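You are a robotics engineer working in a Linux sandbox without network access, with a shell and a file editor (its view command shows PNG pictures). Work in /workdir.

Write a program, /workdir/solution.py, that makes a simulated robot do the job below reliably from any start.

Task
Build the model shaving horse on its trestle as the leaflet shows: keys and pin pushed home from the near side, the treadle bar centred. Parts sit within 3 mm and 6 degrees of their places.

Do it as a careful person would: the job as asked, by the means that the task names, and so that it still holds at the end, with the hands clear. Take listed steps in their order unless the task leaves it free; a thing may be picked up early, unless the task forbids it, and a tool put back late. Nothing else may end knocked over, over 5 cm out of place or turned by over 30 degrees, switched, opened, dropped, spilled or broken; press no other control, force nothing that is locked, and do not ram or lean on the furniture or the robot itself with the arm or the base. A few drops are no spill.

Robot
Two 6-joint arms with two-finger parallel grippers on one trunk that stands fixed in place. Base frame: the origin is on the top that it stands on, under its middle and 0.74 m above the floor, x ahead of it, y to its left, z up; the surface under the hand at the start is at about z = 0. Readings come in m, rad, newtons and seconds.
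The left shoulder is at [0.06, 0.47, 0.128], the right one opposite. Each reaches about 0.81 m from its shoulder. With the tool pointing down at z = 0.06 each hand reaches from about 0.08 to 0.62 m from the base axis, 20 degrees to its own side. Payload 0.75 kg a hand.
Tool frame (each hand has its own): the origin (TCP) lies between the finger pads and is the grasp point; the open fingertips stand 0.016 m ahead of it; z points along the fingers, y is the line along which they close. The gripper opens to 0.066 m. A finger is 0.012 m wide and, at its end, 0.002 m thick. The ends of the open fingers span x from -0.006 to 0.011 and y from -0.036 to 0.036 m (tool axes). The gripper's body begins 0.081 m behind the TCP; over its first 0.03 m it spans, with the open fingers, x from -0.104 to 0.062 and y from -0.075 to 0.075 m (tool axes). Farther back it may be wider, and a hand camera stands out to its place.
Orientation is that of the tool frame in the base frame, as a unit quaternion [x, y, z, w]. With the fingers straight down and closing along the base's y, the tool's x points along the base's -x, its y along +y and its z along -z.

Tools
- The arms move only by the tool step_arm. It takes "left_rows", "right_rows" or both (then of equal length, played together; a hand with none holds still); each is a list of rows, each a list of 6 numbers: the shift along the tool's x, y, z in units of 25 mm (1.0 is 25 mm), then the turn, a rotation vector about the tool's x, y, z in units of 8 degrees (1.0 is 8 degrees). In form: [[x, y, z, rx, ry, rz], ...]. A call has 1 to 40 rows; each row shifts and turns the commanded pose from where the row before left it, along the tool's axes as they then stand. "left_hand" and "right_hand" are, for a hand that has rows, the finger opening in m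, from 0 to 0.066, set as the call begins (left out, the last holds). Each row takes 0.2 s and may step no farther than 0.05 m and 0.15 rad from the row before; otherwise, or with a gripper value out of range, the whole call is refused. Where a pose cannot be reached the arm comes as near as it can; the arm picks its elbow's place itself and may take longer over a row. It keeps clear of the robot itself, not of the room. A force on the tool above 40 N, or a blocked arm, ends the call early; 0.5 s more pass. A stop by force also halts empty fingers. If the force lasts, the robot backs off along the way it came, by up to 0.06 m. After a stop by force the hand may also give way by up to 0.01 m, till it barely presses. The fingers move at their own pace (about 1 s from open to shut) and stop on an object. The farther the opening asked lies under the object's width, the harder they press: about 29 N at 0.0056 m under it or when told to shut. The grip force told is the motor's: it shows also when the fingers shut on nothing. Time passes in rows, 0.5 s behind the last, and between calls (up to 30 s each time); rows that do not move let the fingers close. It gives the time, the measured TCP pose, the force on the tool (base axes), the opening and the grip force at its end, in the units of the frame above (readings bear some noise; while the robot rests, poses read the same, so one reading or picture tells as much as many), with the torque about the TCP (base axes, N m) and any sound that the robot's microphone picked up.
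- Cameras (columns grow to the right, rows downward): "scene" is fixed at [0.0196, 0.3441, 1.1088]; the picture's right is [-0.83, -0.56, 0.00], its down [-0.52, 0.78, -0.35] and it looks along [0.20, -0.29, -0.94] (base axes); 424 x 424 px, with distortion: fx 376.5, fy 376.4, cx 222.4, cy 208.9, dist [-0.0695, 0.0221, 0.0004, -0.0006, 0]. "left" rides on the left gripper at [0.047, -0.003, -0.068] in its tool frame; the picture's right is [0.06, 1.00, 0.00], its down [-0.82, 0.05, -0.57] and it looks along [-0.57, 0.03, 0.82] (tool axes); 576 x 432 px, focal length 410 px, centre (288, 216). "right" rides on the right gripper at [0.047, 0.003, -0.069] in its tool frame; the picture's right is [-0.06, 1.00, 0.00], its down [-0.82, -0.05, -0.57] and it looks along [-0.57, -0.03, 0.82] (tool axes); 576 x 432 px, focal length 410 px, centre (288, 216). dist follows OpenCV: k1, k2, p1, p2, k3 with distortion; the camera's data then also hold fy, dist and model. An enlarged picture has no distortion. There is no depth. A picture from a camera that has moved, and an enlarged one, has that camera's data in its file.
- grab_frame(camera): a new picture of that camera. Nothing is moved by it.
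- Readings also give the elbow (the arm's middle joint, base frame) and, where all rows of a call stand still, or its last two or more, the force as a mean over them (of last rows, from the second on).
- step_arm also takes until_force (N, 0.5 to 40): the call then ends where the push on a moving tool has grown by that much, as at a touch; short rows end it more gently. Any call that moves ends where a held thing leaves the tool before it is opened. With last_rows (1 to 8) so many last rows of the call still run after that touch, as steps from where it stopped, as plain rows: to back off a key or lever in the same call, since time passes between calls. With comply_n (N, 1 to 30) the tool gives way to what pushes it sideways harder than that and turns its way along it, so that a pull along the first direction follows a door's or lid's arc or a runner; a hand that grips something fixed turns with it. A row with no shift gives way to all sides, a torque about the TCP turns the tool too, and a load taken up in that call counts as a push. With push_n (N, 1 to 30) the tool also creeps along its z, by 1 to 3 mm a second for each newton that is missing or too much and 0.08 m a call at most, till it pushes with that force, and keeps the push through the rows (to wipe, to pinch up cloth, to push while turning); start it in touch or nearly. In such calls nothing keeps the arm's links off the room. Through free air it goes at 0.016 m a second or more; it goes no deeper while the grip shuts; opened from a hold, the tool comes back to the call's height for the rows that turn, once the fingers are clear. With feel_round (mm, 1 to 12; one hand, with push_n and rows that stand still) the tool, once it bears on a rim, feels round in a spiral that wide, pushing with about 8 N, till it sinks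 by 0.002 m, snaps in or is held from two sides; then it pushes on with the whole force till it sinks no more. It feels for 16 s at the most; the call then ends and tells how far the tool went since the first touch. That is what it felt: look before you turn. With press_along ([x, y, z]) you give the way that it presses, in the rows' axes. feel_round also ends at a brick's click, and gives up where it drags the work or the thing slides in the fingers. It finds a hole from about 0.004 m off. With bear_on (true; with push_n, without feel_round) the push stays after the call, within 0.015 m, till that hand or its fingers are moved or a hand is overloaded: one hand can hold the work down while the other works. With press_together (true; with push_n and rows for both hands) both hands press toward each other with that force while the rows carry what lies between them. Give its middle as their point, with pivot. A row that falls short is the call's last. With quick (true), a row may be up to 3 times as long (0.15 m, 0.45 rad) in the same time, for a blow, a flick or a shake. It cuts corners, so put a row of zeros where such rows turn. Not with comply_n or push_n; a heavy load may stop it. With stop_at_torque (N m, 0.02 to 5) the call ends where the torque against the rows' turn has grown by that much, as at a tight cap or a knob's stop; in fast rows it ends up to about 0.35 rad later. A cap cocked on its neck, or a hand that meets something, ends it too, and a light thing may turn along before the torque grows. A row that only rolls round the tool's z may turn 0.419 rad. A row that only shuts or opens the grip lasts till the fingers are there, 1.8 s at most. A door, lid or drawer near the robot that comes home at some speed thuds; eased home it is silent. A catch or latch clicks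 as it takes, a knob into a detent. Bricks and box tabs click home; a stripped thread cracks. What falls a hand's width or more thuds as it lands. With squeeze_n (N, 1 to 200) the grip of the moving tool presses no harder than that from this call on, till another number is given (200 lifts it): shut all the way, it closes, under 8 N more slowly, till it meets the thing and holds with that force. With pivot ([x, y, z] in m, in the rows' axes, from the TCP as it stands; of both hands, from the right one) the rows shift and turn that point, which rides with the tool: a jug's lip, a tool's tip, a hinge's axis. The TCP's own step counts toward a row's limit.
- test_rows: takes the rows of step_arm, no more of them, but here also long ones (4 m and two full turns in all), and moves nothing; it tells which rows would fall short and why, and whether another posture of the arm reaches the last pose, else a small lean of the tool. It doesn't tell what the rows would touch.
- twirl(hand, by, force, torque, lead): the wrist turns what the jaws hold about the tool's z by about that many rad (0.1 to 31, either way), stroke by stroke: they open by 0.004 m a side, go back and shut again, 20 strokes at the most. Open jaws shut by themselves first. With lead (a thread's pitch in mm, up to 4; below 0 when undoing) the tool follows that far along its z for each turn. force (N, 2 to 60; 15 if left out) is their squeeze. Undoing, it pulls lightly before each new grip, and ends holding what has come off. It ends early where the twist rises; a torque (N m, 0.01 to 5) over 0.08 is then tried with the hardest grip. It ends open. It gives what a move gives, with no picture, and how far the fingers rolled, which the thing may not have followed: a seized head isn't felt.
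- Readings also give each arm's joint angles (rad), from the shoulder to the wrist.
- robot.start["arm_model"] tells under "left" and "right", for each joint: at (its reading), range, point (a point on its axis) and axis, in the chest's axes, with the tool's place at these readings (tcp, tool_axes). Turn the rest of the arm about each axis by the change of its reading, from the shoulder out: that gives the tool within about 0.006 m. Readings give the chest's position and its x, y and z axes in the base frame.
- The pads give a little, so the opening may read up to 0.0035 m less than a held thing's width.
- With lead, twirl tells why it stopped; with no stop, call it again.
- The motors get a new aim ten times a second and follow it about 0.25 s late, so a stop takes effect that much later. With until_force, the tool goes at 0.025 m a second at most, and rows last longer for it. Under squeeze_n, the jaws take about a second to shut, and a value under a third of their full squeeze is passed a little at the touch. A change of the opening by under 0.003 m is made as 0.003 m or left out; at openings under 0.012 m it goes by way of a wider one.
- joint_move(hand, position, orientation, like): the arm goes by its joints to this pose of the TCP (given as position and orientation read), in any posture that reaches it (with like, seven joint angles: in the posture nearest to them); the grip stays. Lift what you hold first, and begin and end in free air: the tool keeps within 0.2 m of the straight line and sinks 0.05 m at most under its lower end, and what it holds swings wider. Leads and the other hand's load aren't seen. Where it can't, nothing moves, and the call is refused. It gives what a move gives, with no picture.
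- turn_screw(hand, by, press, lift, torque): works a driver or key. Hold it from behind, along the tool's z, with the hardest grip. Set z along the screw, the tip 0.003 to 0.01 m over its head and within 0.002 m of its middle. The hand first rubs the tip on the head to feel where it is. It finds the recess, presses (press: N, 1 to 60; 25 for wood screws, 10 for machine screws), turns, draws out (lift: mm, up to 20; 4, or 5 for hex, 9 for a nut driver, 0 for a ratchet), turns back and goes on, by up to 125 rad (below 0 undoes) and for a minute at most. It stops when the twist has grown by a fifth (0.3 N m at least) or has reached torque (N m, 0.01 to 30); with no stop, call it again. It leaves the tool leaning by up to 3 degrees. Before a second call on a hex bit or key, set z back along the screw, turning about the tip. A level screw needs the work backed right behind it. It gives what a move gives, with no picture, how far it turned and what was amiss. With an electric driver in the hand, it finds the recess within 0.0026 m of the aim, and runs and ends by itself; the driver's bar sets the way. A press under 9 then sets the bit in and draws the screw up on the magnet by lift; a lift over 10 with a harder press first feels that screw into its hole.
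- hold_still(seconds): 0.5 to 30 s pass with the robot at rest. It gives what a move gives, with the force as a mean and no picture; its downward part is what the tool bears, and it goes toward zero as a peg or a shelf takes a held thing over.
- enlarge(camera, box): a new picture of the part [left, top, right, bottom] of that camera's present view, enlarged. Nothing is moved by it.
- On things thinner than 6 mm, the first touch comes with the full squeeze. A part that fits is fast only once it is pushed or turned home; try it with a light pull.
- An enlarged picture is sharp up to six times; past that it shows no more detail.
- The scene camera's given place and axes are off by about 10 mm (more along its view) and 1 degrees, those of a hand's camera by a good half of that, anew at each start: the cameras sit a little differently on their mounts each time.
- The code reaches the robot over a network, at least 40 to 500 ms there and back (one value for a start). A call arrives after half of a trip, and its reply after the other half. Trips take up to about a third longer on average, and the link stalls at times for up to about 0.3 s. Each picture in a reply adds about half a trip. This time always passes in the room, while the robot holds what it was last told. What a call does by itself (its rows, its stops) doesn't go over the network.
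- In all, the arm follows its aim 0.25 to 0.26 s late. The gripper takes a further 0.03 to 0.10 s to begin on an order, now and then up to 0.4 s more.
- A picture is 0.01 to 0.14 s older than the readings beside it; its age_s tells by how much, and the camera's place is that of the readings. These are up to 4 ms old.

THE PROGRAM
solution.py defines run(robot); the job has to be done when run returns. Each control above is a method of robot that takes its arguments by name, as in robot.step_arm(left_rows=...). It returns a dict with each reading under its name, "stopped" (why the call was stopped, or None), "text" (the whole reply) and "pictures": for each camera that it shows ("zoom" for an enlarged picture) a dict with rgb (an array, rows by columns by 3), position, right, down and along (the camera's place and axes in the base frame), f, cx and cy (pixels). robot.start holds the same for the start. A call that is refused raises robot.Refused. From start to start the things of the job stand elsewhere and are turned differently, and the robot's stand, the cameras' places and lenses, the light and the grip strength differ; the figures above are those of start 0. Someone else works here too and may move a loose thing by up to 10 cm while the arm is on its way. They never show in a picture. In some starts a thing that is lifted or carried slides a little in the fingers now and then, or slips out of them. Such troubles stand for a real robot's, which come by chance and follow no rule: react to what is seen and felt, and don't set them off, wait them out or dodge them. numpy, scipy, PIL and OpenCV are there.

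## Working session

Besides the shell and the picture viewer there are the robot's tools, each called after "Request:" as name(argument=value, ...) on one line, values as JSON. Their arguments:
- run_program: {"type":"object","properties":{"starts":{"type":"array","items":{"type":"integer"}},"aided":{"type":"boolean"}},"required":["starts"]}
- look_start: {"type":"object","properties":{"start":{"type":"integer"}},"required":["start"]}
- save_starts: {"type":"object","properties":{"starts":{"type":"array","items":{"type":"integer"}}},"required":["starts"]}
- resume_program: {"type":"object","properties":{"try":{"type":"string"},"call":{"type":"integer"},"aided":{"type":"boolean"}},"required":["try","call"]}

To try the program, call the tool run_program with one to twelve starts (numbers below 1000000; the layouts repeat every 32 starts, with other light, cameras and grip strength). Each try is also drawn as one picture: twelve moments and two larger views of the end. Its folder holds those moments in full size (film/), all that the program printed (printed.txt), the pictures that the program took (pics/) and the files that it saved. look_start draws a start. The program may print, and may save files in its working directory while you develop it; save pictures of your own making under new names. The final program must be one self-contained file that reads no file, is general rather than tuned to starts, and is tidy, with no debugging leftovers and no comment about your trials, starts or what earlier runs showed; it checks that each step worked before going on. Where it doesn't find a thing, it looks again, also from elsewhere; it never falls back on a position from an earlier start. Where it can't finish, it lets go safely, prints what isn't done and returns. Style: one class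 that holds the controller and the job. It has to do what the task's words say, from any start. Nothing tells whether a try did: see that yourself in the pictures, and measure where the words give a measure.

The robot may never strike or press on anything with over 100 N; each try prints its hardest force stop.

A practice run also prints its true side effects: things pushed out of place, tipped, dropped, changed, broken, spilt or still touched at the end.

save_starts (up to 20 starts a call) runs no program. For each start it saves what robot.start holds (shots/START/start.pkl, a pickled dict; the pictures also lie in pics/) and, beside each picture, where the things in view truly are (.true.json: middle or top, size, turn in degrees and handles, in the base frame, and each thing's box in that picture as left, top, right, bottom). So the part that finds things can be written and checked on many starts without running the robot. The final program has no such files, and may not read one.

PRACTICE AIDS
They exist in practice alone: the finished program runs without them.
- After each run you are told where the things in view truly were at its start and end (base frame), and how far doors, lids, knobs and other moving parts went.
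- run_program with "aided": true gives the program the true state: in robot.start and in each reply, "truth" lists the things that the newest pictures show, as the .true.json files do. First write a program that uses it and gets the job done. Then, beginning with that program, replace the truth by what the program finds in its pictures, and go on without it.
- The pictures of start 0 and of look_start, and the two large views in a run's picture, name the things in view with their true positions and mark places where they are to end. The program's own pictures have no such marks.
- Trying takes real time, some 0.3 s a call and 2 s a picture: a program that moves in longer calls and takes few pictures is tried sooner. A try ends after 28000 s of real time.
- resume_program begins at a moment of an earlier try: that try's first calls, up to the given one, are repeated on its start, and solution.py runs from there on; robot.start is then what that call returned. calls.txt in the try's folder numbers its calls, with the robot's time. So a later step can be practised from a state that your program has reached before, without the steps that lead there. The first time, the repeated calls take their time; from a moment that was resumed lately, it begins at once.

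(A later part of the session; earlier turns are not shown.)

```bash
cd /workdir && cat src/j_work.py src/h_plan.py; cat dev/hook.py; cat mk.sh
```

```text
    # ------------------------------------------------------------ handling parts

    def holds(self, arm):
        """Whether a hand still has its part; if not, the part counts as lost below it."""
        if arm.load and arm.gap < 0.4 * arm.width:
            arm.load.frame, arm.load.state = self.tool(arm) @ arm.grip, 'lost'
            arm.load = None
            self.set_fingers(arm, opening_for(arm.width))
        return bool(arm.load)

    def sight(self, arm, thing):
        """Measure a part against the hand that comes for it; tells whether it is where it was."""
        view, before = self.look(arm), thing.frame
        if thing.state == 'started':
            return self.fit_camera(view) and self.fit_all(thing, [view])
        result = self.locate(thing, view, thing.frame)
        if result.there:
            thing.frame, arm.fix = result.frames[0], result.fix @ arm.fix
        else:
            thing.state = 'lost'
        return result.there and gap_between(before, thing.frame)[0] < 12 * MM

    def pick(self, arm, thing, grip):
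        """Take a part with a grip, and lift it if it is loose; tells whether it is then in the hand."""
        tool, arm.width = grip.tools[0], grip.widths[0]
        self.park(self.other(arm))
        if not (self.travel(arm, joints_for(arm.chain, thing.frame @ tool @ RETREAT), opening_for(arm.width))
                and self.sight(arm, thing)):
            return False
        if not (self.settle(arm, thing.frame @ tool @ at(z=-25), 2 * MM) and self.glide(arm, thing.frame @ tool)
                and self.sight(arm, thing) and self.settle(arm, thing.frame @ tool)):
            self.withdraw(arm)
            return False
        self.set_fingers(arm, 0.0)
        if not -5 * MM < arm.gap - arm.width < 4 * MM:
            self.set_fingers(arm, opening_for(arm.width))
            self.withdraw(arm)
            return False
        arm.grip = inverse(self.tool(arm)) @ thing.frame
        arm.grip = shifted(arm.grip, -place(arm.grip, tool[:3, 3])[1] * Y)
        arm.load, arm.grip_share, loose, thing.state = thing, 0.7, thing.state == 'loose', 'held'
        if loose:
            self.glide(arm, shifted(self.tool(arm), LIFT))
        if self.holds(arm):
            self.fit_grip(arm, self.look(arm))
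        return self.holds(arm)

    def withdraw(self, arm):
        self.relax(arm)
        self.glide(arm, self.tool(arm) @ RETREAT)

    def release(self, arm, state):
        """Let go of a part that is borne by something, and draw the hand back."""
        self.relax(arm)
        arm.load.frame, arm.load.state = self.tool(arm) @ arm.grip, state
        arm.load = None
        self.set_fingers(arm, opening_for(arm.width))
        self.withdraw(arm)

    def put_down(self, arm, legs=()):
        """Lay a held part on the table, if possible where one of the legs can take it up."""
        thing = arm.load
        held = (arm, grip_set([inverse(arm.grip)], [arm.width], [0.0]))
        self.park(self.other(arm))
        for _ in range(3):
            spots, grips = self.free_spots(thing), grips_on(thing.kind.name)
            for choices in ([[leg] for leg in legs], [[(each, grips)] for each in self.arms], [[]]):
                cost, spot, _ = min([(np.inf, None, None)] + [self.best_spot(thing, spots, [held, *more]) for more in choices],
                                    key=lambda result: result[0])
                if np.isfinite(cost):
                    break
            if spot is not None and self.travel(arm, joints_for(arm.chain, shifted(spot, LIFT) @ inverse(arm.grip))):
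                if self.holds(arm):
                    self.fit_grip(arm, self.look(arm))
                    self.settle(arm, shifted(spot, 10 * MM * Z) @ inverse(arm.grip))
                    self.glide(arm, shifted(spot, -5 * MM * Z) @ inverse(arm.grip), 3 * MM)
                if self.holds(arm):
                    self.release(arm, 'loose')
                    thing.frame = pose(np.r_[thing.frame[:2, 3], spot[2, 3]], spot[:3, :3])
            if not self.holds(arm):
                return

    def on_way(self, stroke, depth):
        """The pose that a stroke's part should have at a depth."""
        step = stroke.step
        rise = step.rise * np.clip(depth / step.gates[0], 0, 1) * Z
        return shifted(self.homes(step)[stroke.home], self.way_out(step, stroke.side) * depth + rise)

    def progress(self, stroke, thing):
        """A part's depth, and how far its tip and its bearing are off its way."""
        tip = thing.kind.tip
        depth = (place(thing.frame, tip) - place(self.on_way(stroke, 0), tip)) @ self.way_out(stroke.step, stroke.side)
        wanted = self.on_way(stroke, depth)
        return depth, np.linalg.norm(place(thing.frame, tip) - place(wanted, tip)), gap_between(thing.frame, wanted)[1]

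    def insert(self, arm, stroke, depth):
        """Carry out a stroke with the held part, which is at a depth or else outside; tells whether it got there."""
        thing, step = arm.load, stroke.step
        gates, kind = step.gates, thing.kind
        entry = self.on_way(stroke, gates[0] + STANDOFF if depth is None else depth)
        entry = shifted(entry, HEADROOM) if depth is None else entry
        out = self.way_out(step, stroke.side)
        focus = place(self.homes(step)[0], kind.tip) + out * gates.mean()
        if kind is BAR:
            focus = focus - out * 60 * MM
        poses = np.array([entry, self.on_way(stroke, gates[0] + 3 * MM if depth is None else depth), self.on_way(stroke, stroke.end)])
        if depth is None:
            self.park(arm)
        if not (self.look_on(arm, thing, step, focus, poses) and self.fit_camera(self.look(self.other(arm), focus, 55 * MM))):
            return False
        if depth is None and not self.travel(arm, joints_for(arm.chain, entry @ inverse(arm.grip))):
            return False
        tolerance, pushes, pressing = 0.6 * MM, 0, False
        for _ in range(40):
            if not (self.holds(arm) and self.measure(arm, thing, focus)):
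                return False
            depth, astray, askew = self.progress(stroke, thing)
            ahead = gates[depth > gates - 4 * MM]
            if len(ahead):
                clearance = depth - ahead[0]
                if clearance < 1.3 * MM:
                    self.relax(arm)
                    self.glide(arm, shifted(self.tool(arm), out * (4 * MM - clearance)))
                    continue
                aligned = clearance < 6 * MM and astray + 0.02 * askew < tolerance
                tolerance = 0.6 * MM if aligned else tolerance + 0.15 * MM
                goal = ahead[0] - 9 * MM if aligned else max(ahead[0] + 3.5 * MM, depth - 30 * MM)
            elif stroke.end > 0 or kind is BAR:
                if abs(depth - stroke.end) < (2.5 if stroke.end else 0.8) * MM:
                    return True
                goal = max(stroke.end, depth - 25 * MM)
            else:
                if pressing and depth < (2.5 if kind is KEY else 1.0) * MM:
                    return True
                pressing = depth < 22 * MM
                pushes += pressing
                if pushes > 4:
                    return False
                goal = -(8 if kind is KEY else 4) * MM if pressing else max(depth - 30 * MM, 6 * MM)
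            self.glide(arm, self.on_way(stroke, goal) @ inverse(arm.grip), 4 * MM)
        return False

    def carry_out(self, arm, stroke, depth):
        """Insert the held part, let it go and check it; if it will not go in, lay it down again."""
        thing, step = arm.load, stroke.step
        arrived = self.insert(arm, stroke, depth)
        if not self.holds(arm):
            return
        thing.frame = self.tool(arm) @ arm.grip
        depth, astray, _ = self.progress(stroke, thing)
        if not arrived and not (astray < 4 * MM and depth < step.gates[-1] - 12 * MM):
            if astray < 15 * MM and depth < step.gates[0] + STANDOFF:
                self.relax(arm)
                self.glide(arm, self.on_way(stroke, step.gates[0] + STANDOFF) @ inverse(arm.grip))
            return self.put_down(arm)
        self.release(arm, 'started')
        self.check(arm, thing, stroke)

    def check(self, arm, thing, stroke):
        """See how a part that was let go sits, and count it as built if it is in its place."""
        thing.side = stroke.side
        if not self.measure(arm, thing, place(thing.frame, thing.kind.tip)):
            thing.state = 'lost'
            return
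        thing.depth, astray, askew = self.progress(stroke, thing)
        if abs(thing.depth) < (2.8 if thing.kind is KEY else 1.8) * MM and astray < 2.5 * MM and askew < 5 * DEG:
            thing.state = 'built'
            self.built.append(thing)

    # ------------------------------------------------------------ the job

    def advance(self, step):
        """Make one attempt at a step: take a part, and put it in or lay it down better."""
        parts = [thing for thing in self.things if thing.kind is step.kind and thing.state != 'built']
        started = [thing for thing in parts if thing.state == 'started']
        if started:
            thing, depth = started[0], started[0].depth
            plan = self.plan_onward(thing, step)
        else:
            for thing in parts:
                if thing.state == 'lost':
                    self.search(thing)
            known = [thing for thing in parts if thing.frame is not None] or [thing for thing in parts[:1] if self.search(thing)]
            if not known:
                return
            strokes, depth = self.first_strokes(known[0], step), None
            thing = known[0] if len(known) == 1 else min(known, key=lambda each: self.plan(each, strokes).cost + 3 * each.failures)
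            if not self.inspect(thing):
                thing.state = 'lost'
                return
            plan = self.plan(thing, strokes)
        if not (np.isfinite(plan.cost) and self.pick(plan.arm, thing, plan.grip)):
            thing.failures += 1
        elif plan.stroke:
            self.carry_out(plan.arm, plan.stroke, depth)
        else:
            self.put_down(plan.arm, self.finishing_legs(thing, strokes))

    def build(self, number):
        """Do one step of the leaflet; tells whether its part is in place."""
        for _ in range(12):
            if any(arm.load for arm in self.arms):
                break
            self.advance(LEAFLET_STEPS[number])
            if len(self.built) > number + 1:
                return True
        return False

    def run(self):
        if self.explore():
            all(self.build(number) for number in range(len(LEAFLET_STEPS)))
        for arm in self.arms:
            if arm.load:
                self.put_down(arm)
            self.park(arm)
        missing = [step.kind.name for step in LEAFLET_STEPS[len(self.built) - 1:]]
        print('Not in place: ' + ', '.join(missing) + '.' if missing else 'The shaving horse is built.')


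def run(robot):
    HorseBuilder(robot).run()

    # ------------------------------------------------------------ choosing grips

    @staticmethod
    def ease(arm, tools):
        """The postures for stacks of tool poses, and for each stack a cost that is endless if it is out of reach."""
        postures = joints_for(arm.chain, tools)
        room = np.minimum(joint_room(postures), 5 * (np.nan_to_num(wrist_radius(postures)) - 0.11)).min(0)
        smooth = np.abs(postures - postures[0]).max((0, -1)) < 0.9
        costs = 0.04 / (np.abs(room) + 0.03) + 1.2 * (1 + tools[0, ..., 2, 2])
        return postures, np.where((room > 0.012) & smooth, costs, np.inf)

    def grip_costs(self, arm, thing, grips, frames, lead):
        """For each pose of a part and each grip, the cost of taking or leaving it there and carrying it by a lead."""
        tools, boxes = frames[:, None] @ grips.tools, self.obstacles([thing])
        table, chosen = np.full(tools.shape[:2], np.inf), tools[..., 2, 2] < 0.3
        chosen[chosen] = np.all(box_distances(boxes, place(tools[chosen], HAND_BALLS[[0, 6, 8, 10], :3])) > 0.018, -1)
        tools, widths = tools[chosen], np.broadcast_to(grips.widths, chosen.shape)[chosen]
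        postures, costs = self.ease(arm, np.stack([tools, tools @ RETREAT, shifted(tools, lead), shifted(tools, lead / 2)]))
        for width, stage in itertools.product(np.unique(widths), range(len(postures))):
            balls = np.r_[HAND_BALLS, finger_balls(opening_for(width) if stage < 2 else width)]
            which = np.isfinite(costs) & (widths == width)
            room = free_room(arm.chain, postures[stage][which], balls, boxes, padding=6 * MM)
            costs[which] += np.where(room > 0.5 * MM, 1 * MM / (np.abs(room) + 0.5 * MM), np.inf)
        table[chosen] = costs
        return table

    def way_out(self, step, side):
        return -side * self.built[step.on].frame[:3, :3] @ step.way

    def homes(self, step):
        """The poses in which a step's part is in its place."""
        return self.built[step.on].frame @ step.seat @ step.kind.same

    def stroke(self, arm, thing, step, side, start, end):
        """A move of a part from one depth, or from outside, to another; with each grip's cost and home pose."""
        grips, out = grips_on(thing.kind.name), self.way_out(step, side)
        frames = shifted(self.homes(step), out * end)
        lead = out * (step.gates[0] + STANDOFF - end) + HEADROOM if start is None else out * (start - end)
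        costs = self.grip_costs(arm, thing, grips, frames, lead) + grips.costs
        if start is not None and np.isfinite(costs).any():
            costs += self.grip_costs(arm, thing, grips, shifted(frames, lead), np.zeros(3)) / 2
        return Record(arm=arm, step=step, side=side, end=end, costs=costs.min(0), homes=costs.argmin(0))

    def first_strokes(self, thing, step):
        """The strokes that bring a part from outside either home, or to a pause from which it can be got home."""
        strokes = []
        for side in (1, -1) if step.kind is BAR else (1,):
            strokes += [self.stroke(arm, thing, step, side, None, 0.0) for arm in self.arms]
            if len(step.ends) > 1:
                rest = min(self.stroke(arm, thing, step, side, step.ends[1], 0.0).costs.min() for arm in self.arms)
                pauses = [self.stroke(arm, thing, step, side, None, step.ends[-1]) for arm in self.arms if np.isfinite(rest)]
                strokes += [changed(each, costs=each.costs + rest + 1) for each in pauses]
        return strokes

    def plan_onward(self, thing, step):
        """The plan to take a part that is partway in as far as one grip can."""
        strokes = []
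        for end in step.ends[(step.ends < thing.depth - 4 * MM) | (step.ends == 0)]:
            strokes += [self.stroke(arm, thing, step, thing.side, thing.depth, end) for arm in self.arms]
            if min(each.costs.min() for each in strokes) < 5:
                break
        stroke = min(strokes, key=lambda each: each.costs.min() + 100 * each.end)
        best = self.cheapest(stroke.costs, thing)
        thing.frame = shifted(self.homes(step)[stroke.homes[best]], self.way_out(step, thing.side) * thing.depth)
        return Record(cost=stroke.costs[best], arm=stroke.arm, grip=some_grips(grips_on(thing.kind.name), [best]),
                      stroke=changed(stroke, home=stroke.homes[best]))

    def cheapest(self, costs, thing):
        """The number of a low cost, chosen the more at random the more often the part has given trouble."""
        return np.argmin(costs + thing.failures * self.random.uniform(0, 0.5, len(costs)))

    def free_spots(self, thing):
        """Some poses in which a part could be laid down on the table with room all round."""
        balls, count = thing.kind.balls, 12000
        x, y, yaw = self.random.uniform((0.06, -0.5, -np.pi), (0.58, 0.5, np.pi), (count, 3)).T
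        rests = np.array(thing.kind.rests)[self.random.integers(len(thing.kind.rests), size=count)]
        frames = pose(np.c_[x, y, np.zeros(count)], spin(Z, yaw)) @ rests
        room = box_distances(self.obstacles([thing])[1:], place(frames, balls[:, :3])) - balls[:, 3]
        return frames[room.min(1) > 12 * MM]

    def best_spot(self, thing, spots, legs):
        """The spot that is cheapest for all the legs, each an arm and its grips: the cost, the pose and the first grip."""
        legs = [(arm, some_grips(grips, np.argsort(grips.costs)[:min(60, np.isfinite(grips.costs).sum())])) for arm, grips in legs]
        rough = np.zeros(len(spots))
        for arm, grips in legs:
            tools = spots[:, None] @ grips.tools
            costs = np.full(tools.shape[:2], np.inf)
            level = (tools[..., 2, 2] < -0.3) & (place(tools, finger_balls(0.02)[:6, :3])[..., 2].min(-1) > -3 * MM)
            costs[level] = self.ease(arm, tools[level][None])[1]
            rough = rough + (costs + grips.costs).min(1, initial=np.inf)
            spots, rough = spots[np.isfinite(rough)], rough[np.isfinite(rough)]
        if not len(spots):
            return np.inf, None, None
        spots = spots[np.argsort(rough + self.random.uniform(0, 0.8, len(rough)))[:150]]
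        tables = [self.grip_costs(arm, thing, grips, spots, LIFT) + grips.costs for arm, grips in legs]
        totals = sum(table.min(1) for table in tables)
        best = totals.argmin()
        return totals[best], spots[best], some_grips(legs[0][1], [tables[0][best].argmin()])

    def finishing_legs(self, thing, strokes):
        """Each arm with its grips, costed by the cheapest of its strokes."""
        grips = grips_on(thing.kind.name)
        return [(arm, changed(grips, costs=np.min([each.costs for each in strokes if each.arm is arm], 0))) for arm in self.arms]

    def plan(self, thing, strokes):
        """The arm and grip to take a loose part with, and its stroke if it need not be laid down and taken anew."""
        grips = grips_on(thing.kind.name)
        taking = {arm.name: self.grip_costs(arm, thing, grips, thing.frame[None], LIFT)[0] for arm in self.arms}
        stroke = min(strokes, key=lambda each: (taking[each.arm.name] + each.costs).min())
        costs = taking[stroke.arm.name] + stroke.costs
        best = self.cheapest(costs, thing)
        plans = [Record(cost=costs[best], arm=stroke.arm, grip=some_grips(grips, [best]), stroke=changed(stroke, home=stroke.homes[best]))]
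        if plans[0].cost > 8:
            spots = self.free_spots(thing)
            for arm, leg in itertools.product(self.arms, self.finishing_legs(thing, strokes)):
                cost, _, grip = self.best_spot(thing, spots, [(arm, changed(grips, costs=taking[arm.name] + grips.costs)), leg])
                plans.append(Record(cost=cost + 2, arm=arm, grip=grip, stroke=None))
        for askew, arm in itertools.product((False, True), self.arms):
            if min(each.cost for each in plans) > 12:
                grips = grips_on(thing.kind.name, askew)
                costs = self.grip_costs(arm, thing, grips, thing.frame[None], LIFT)[0] + grips.costs
                best = self.cheapest(costs, thing)
                plans.append(Record(cost=costs[best] + 9, arm=arm, grip=some_grips(grips, [best]), stroke=None))
        return min(plans, key=lambda each: each.cost)
"""Dev harness: logs, saves overlays and checkpoints around the real solution code."""
import sys,os,io,glob,time,pickle,traceback
import numpy as np
def install(G,opts):
    B=G['HorseBuilder']; cv2=G['cv2']; MM=.001; DEG=np.pi/180
    np.set_printoptions(precision=2,suppress=True,linewidth=200)
    S=type('S',(),dict(n=opts.get('n0',0),t0=time.time(),depth=0,log=None,truth=[],k=0,last=None,views=0))
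    def P(*a):
        if S.log is None: S.log=open('log.txt','w')
        print(f'[{S.n} {time.time()-S.t0:.0f}s]'+' '*S.depth,*a,file=S.log); S.log.flush()
    class Spy:
        def __init__(s,r): s._r=r; s.start=r.start; s.Refused=r.Refused
        def __getattr__(s,n):
            def f(**k):
                r=getattr(s._r,n)(**k); S.n+=1
                if r.get('truth'): S.truth=r['truth']
                if r.get('stopped'): P('STOP',r['stopped'])
                for l in r.get('text','').split('\n'):
                    if any(w in l for w in('reach','leant','sound','heard','microphone')): P('TEXT',l[:220])
                return r
            return f
    def overlay(view,items,others=()):
        im=view.rgb.copy()
        for i,(m,f) in enumerate(items):
            e=G['visible_edges'](view,m,f,[x for j,x in enumerate(items) if j!=i]+list(others),pitch=3)
            q=np.round(e.pixels).astype(int); im[q[:,1],q[:,0]]=(0,255,255) if i==len(items)-1 else (255,0,255)
        return im
    bf=G['best_fit']
    def best_fit(views,bodies,others=(),*a,**k):
        r=bf(views,bodies,others,*a,**k); S.last=r; S.args=(views,bodies,others); return r
    G['best_fit']=best_fit
    def shot(name):
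        r=S.last; views,bodies,others=S.args; os.makedirs('ov',exist_ok=True); S.k+=1
        ims=[overlay(v,[(b.model,f) for b,f in zip(bodies,r.frames)],others) for v in r.views]
        h=max(i.shape[0] for i in ims); ims=[np.pad(i,((0,h-i.shape[0]),(0,0),(0,0))) for i in ims]
        cv2.imwrite(f'ov/{S.k:03d}_{name}.jpg',np.concatenate(ims,1)[...,::-1],[1,92]); return f'#{S.k}'
    def tw(a,b): t=G['twist_between'](a,b); return f'{t[:3]/MM}{t[3:]/DEG}'
    def brief(x):
        if hasattr(x,'drawn'): return x.name[0].upper()
        if hasattr(x,'state'): return f'{x.kind.name}:{x.state}'+('' if x.frame is None else f'@{x.frame[:3,3]*100}')
        if isinstance(x,(int,float,str,np.floating)): return f'{x:.4g}' if not isinstance(x,str) else x
        return ''
    def wrap(name,after=None,enter=False):
        f=getattr(B,name)
        def g(self,*a,**k):
            if enter: P('>',name,*[b for b in map(brief,a) if b])
            pre={x.name:(self.tool(x),getattr(x,'grip',None)) for x in self.arms}
            S.depth+=enter; t=time.time()
            try: r=f(self,*a,**k)
            finally: S.depth-=enter
            m=after(self,r,pre,*a) if after else ''
            if m is not None: P('<' if enter else '-',name,r if isinstance(r,(bool,np.bool_)) else '',m,f'({time.time()-t:.0f}s)' if time.time()-t>6 else '')
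            return r
        setattr(B,name,g)
    for n in('explore','search','inspect','pick','put_down','insert','release','build'): wrap(n,enter=True)
    wrap('check',lambda s,r,p,a,t,st:f'{brief(t)} prog {np.array(s.progress(st,t))*[1000,1000,57.3]}')
    wrap('find',lambda s,r,p,t,v:brief(t))
    wrap('travel',lambda s,r,p,a,*x:None if r else brief(a))
    wrap('watch',lambda s,r,p,a,*x:None if r else brief(a))
    wrap('look_on',lambda s,r,p,a,t,st,f,ps:f'eye {((s.tool(s.other(a))@s.other(a).mount)[:3,3]-f)*100}')
    wrap('learn_arms',lambda s,r,p,*a:f'{s.trestle.frame[:2,3]*100} {G["yaw_of"](s.trestle.frame)/DEG:.1f}')
    wrap('find_walls',lambda s,r,p,*a:f'{s.walls*100}')
    wrap('locate',lambda s,r,p,t,v,f:f'{shot("loc")} sh {r.share:.2f} col {r.colour:.2f} m {r.merit:.0f} d {tw(f,r.frames[0])} arm {tw(s.tool(v.arm),r.fix@s.tool(v.arm))}')
    wrap('fit_grip',lambda s,r,p,a,v:f'sh {S.last.share:.2f} gap {a.gap*1000:.1f} {tw(p[a.name][1],a.grip)}'+(shot("grip") if S.last.share<0.6 or opts.get('all') else ''))
    wrap('fit_camera',lambda s,r,p,v:f'{brief(v.arm)} {shot("cam") if S.last.share<0.6 or opts.get("all") else ""} sh {S.last.share:.2f} {tw(p[v.arm.name][0],s.tool(v.arm))}')
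    wrap('fit_all',lambda s,r,p,t,vs:f'{shot("all")} sh {S.last.share:.2f}/{S.last.shares[-1]:.2f} hits {S.last.hits[:,-1].round()}{S.last.hits[:,:-1].sum(1).round()} arm {tw(p[vs[0].arm.name][0],s.tool(vs[0].arm))}')
    wrap('glide',lambda s,r,p,a,t,*x:f'{brief(a)} by {(t[:3,3]-p[a.name][0][:3,3])/MM} left {tw(s.tool(a),t)}')
    def prog(s,r,p,st,t):
        w=s.on_way(st,r[0]); K=s.trestle.frame[:3,:3].T
        return f'depth {r[0]/MM:.1f} off {K@(G["place"](t.frame,t.kind.tip)-G["place"](w,t.kind.tip))/MM} ang {K@G["twist_between"](w,t.frame)[3:]/DEG}'
    wrap('progress',prog)
    def plan(s,r,p,t,*a):
        if not np.isfinite(r.cost): return brief(t)+' NONE'
        T=t.frame@r.grip.tools[0]
        return f'{brief(t)} {brief(r.arm)} cost {r.cost:.1f} at {r.grip.tools[0][:3,3]/MM} z {T[:3,2]} w {r.grip.widths[0]/MM:.0f} '+(f'side {r.stroke.side} end {r.stroke.end/MM:.0f}' if r.stroke else 'relay')
    wrap('plan',plan); wrap('plan_onward',plan)
    kinds={k.name:k for k in G['KIT']}
    class Pk(pickle.Pickler):
        def persistent_id(s,o):
            if isinstance(o,G['Record']) and hasattr(o,'rests'): return o.name
    class Un(pickle.Unpickler):
        def persistent_load(s,n): return kinds[n]
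    adv=B.advance
    def advance(self,step):
        S.n0=S.n; self.robot.hold_still(seconds=0.5)
        Pk(open(f'state{S.n}.pkl','wb')).dump({k:v for k,v in vars(self).items() if k!='robot'}); P('=== checkpoint',S.n,step.kind.name)
        if os.path.exists('/tmp/stop') or len(self.built)-1>=opts.get('upto',99): raise KeyboardInterrupt
        return adv(self,step)
    B.advance=advance
    def run(robot):
        spy=Spy(robot); os.environ['OMP_NUM_THREADS']='1'; cv2.setNumThreads(1)
        try:
            if opts.get('state'):
                e=B.__new__(B); vars(e).update(Un(open(opts['state'],'rb')).load()); e.robot=spy
                pics=Un(open(os.path.dirname(opts['state'])+'/start.pkl','rb')).load(); spy.start=pics
                pickle.dump(pics,open('start.pkl','wb'))
                e.explore=lambda:True
                del e.explore
                B.explore=lambda s:True; b=B.build
                B.build=lambda s,n: n<len(s.built)-1 or b(s,n)
            else:
                pickle.dump(robot.start,open('start.pkl','wb')); e=B(spy)
            if 'main' in opts: opts['main'](e,P,S)
            else: e.run()
        except KeyboardInterrupt: P('stopped')
        except Exception: P(traceback.format_exc()); print('CRASH')
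        P('END')
    G['run']=run; G['Un']=Un
#!/bin/bash
# mk.sh            -> final solution.py;  mk.sh "opts" -> dev build with hooks
cd /workdir; cat src/*.py > solution.py
if [ $# -gt 0 ]; then printf '\nimport sys; sys.path.insert(0,"/workdir/dev"); import hook; hook.install(globals(),dict(%s))\n' "$1" >> solution.py; fi
timeout 100 python3 -c "exec(open('solution.py').read())"
```

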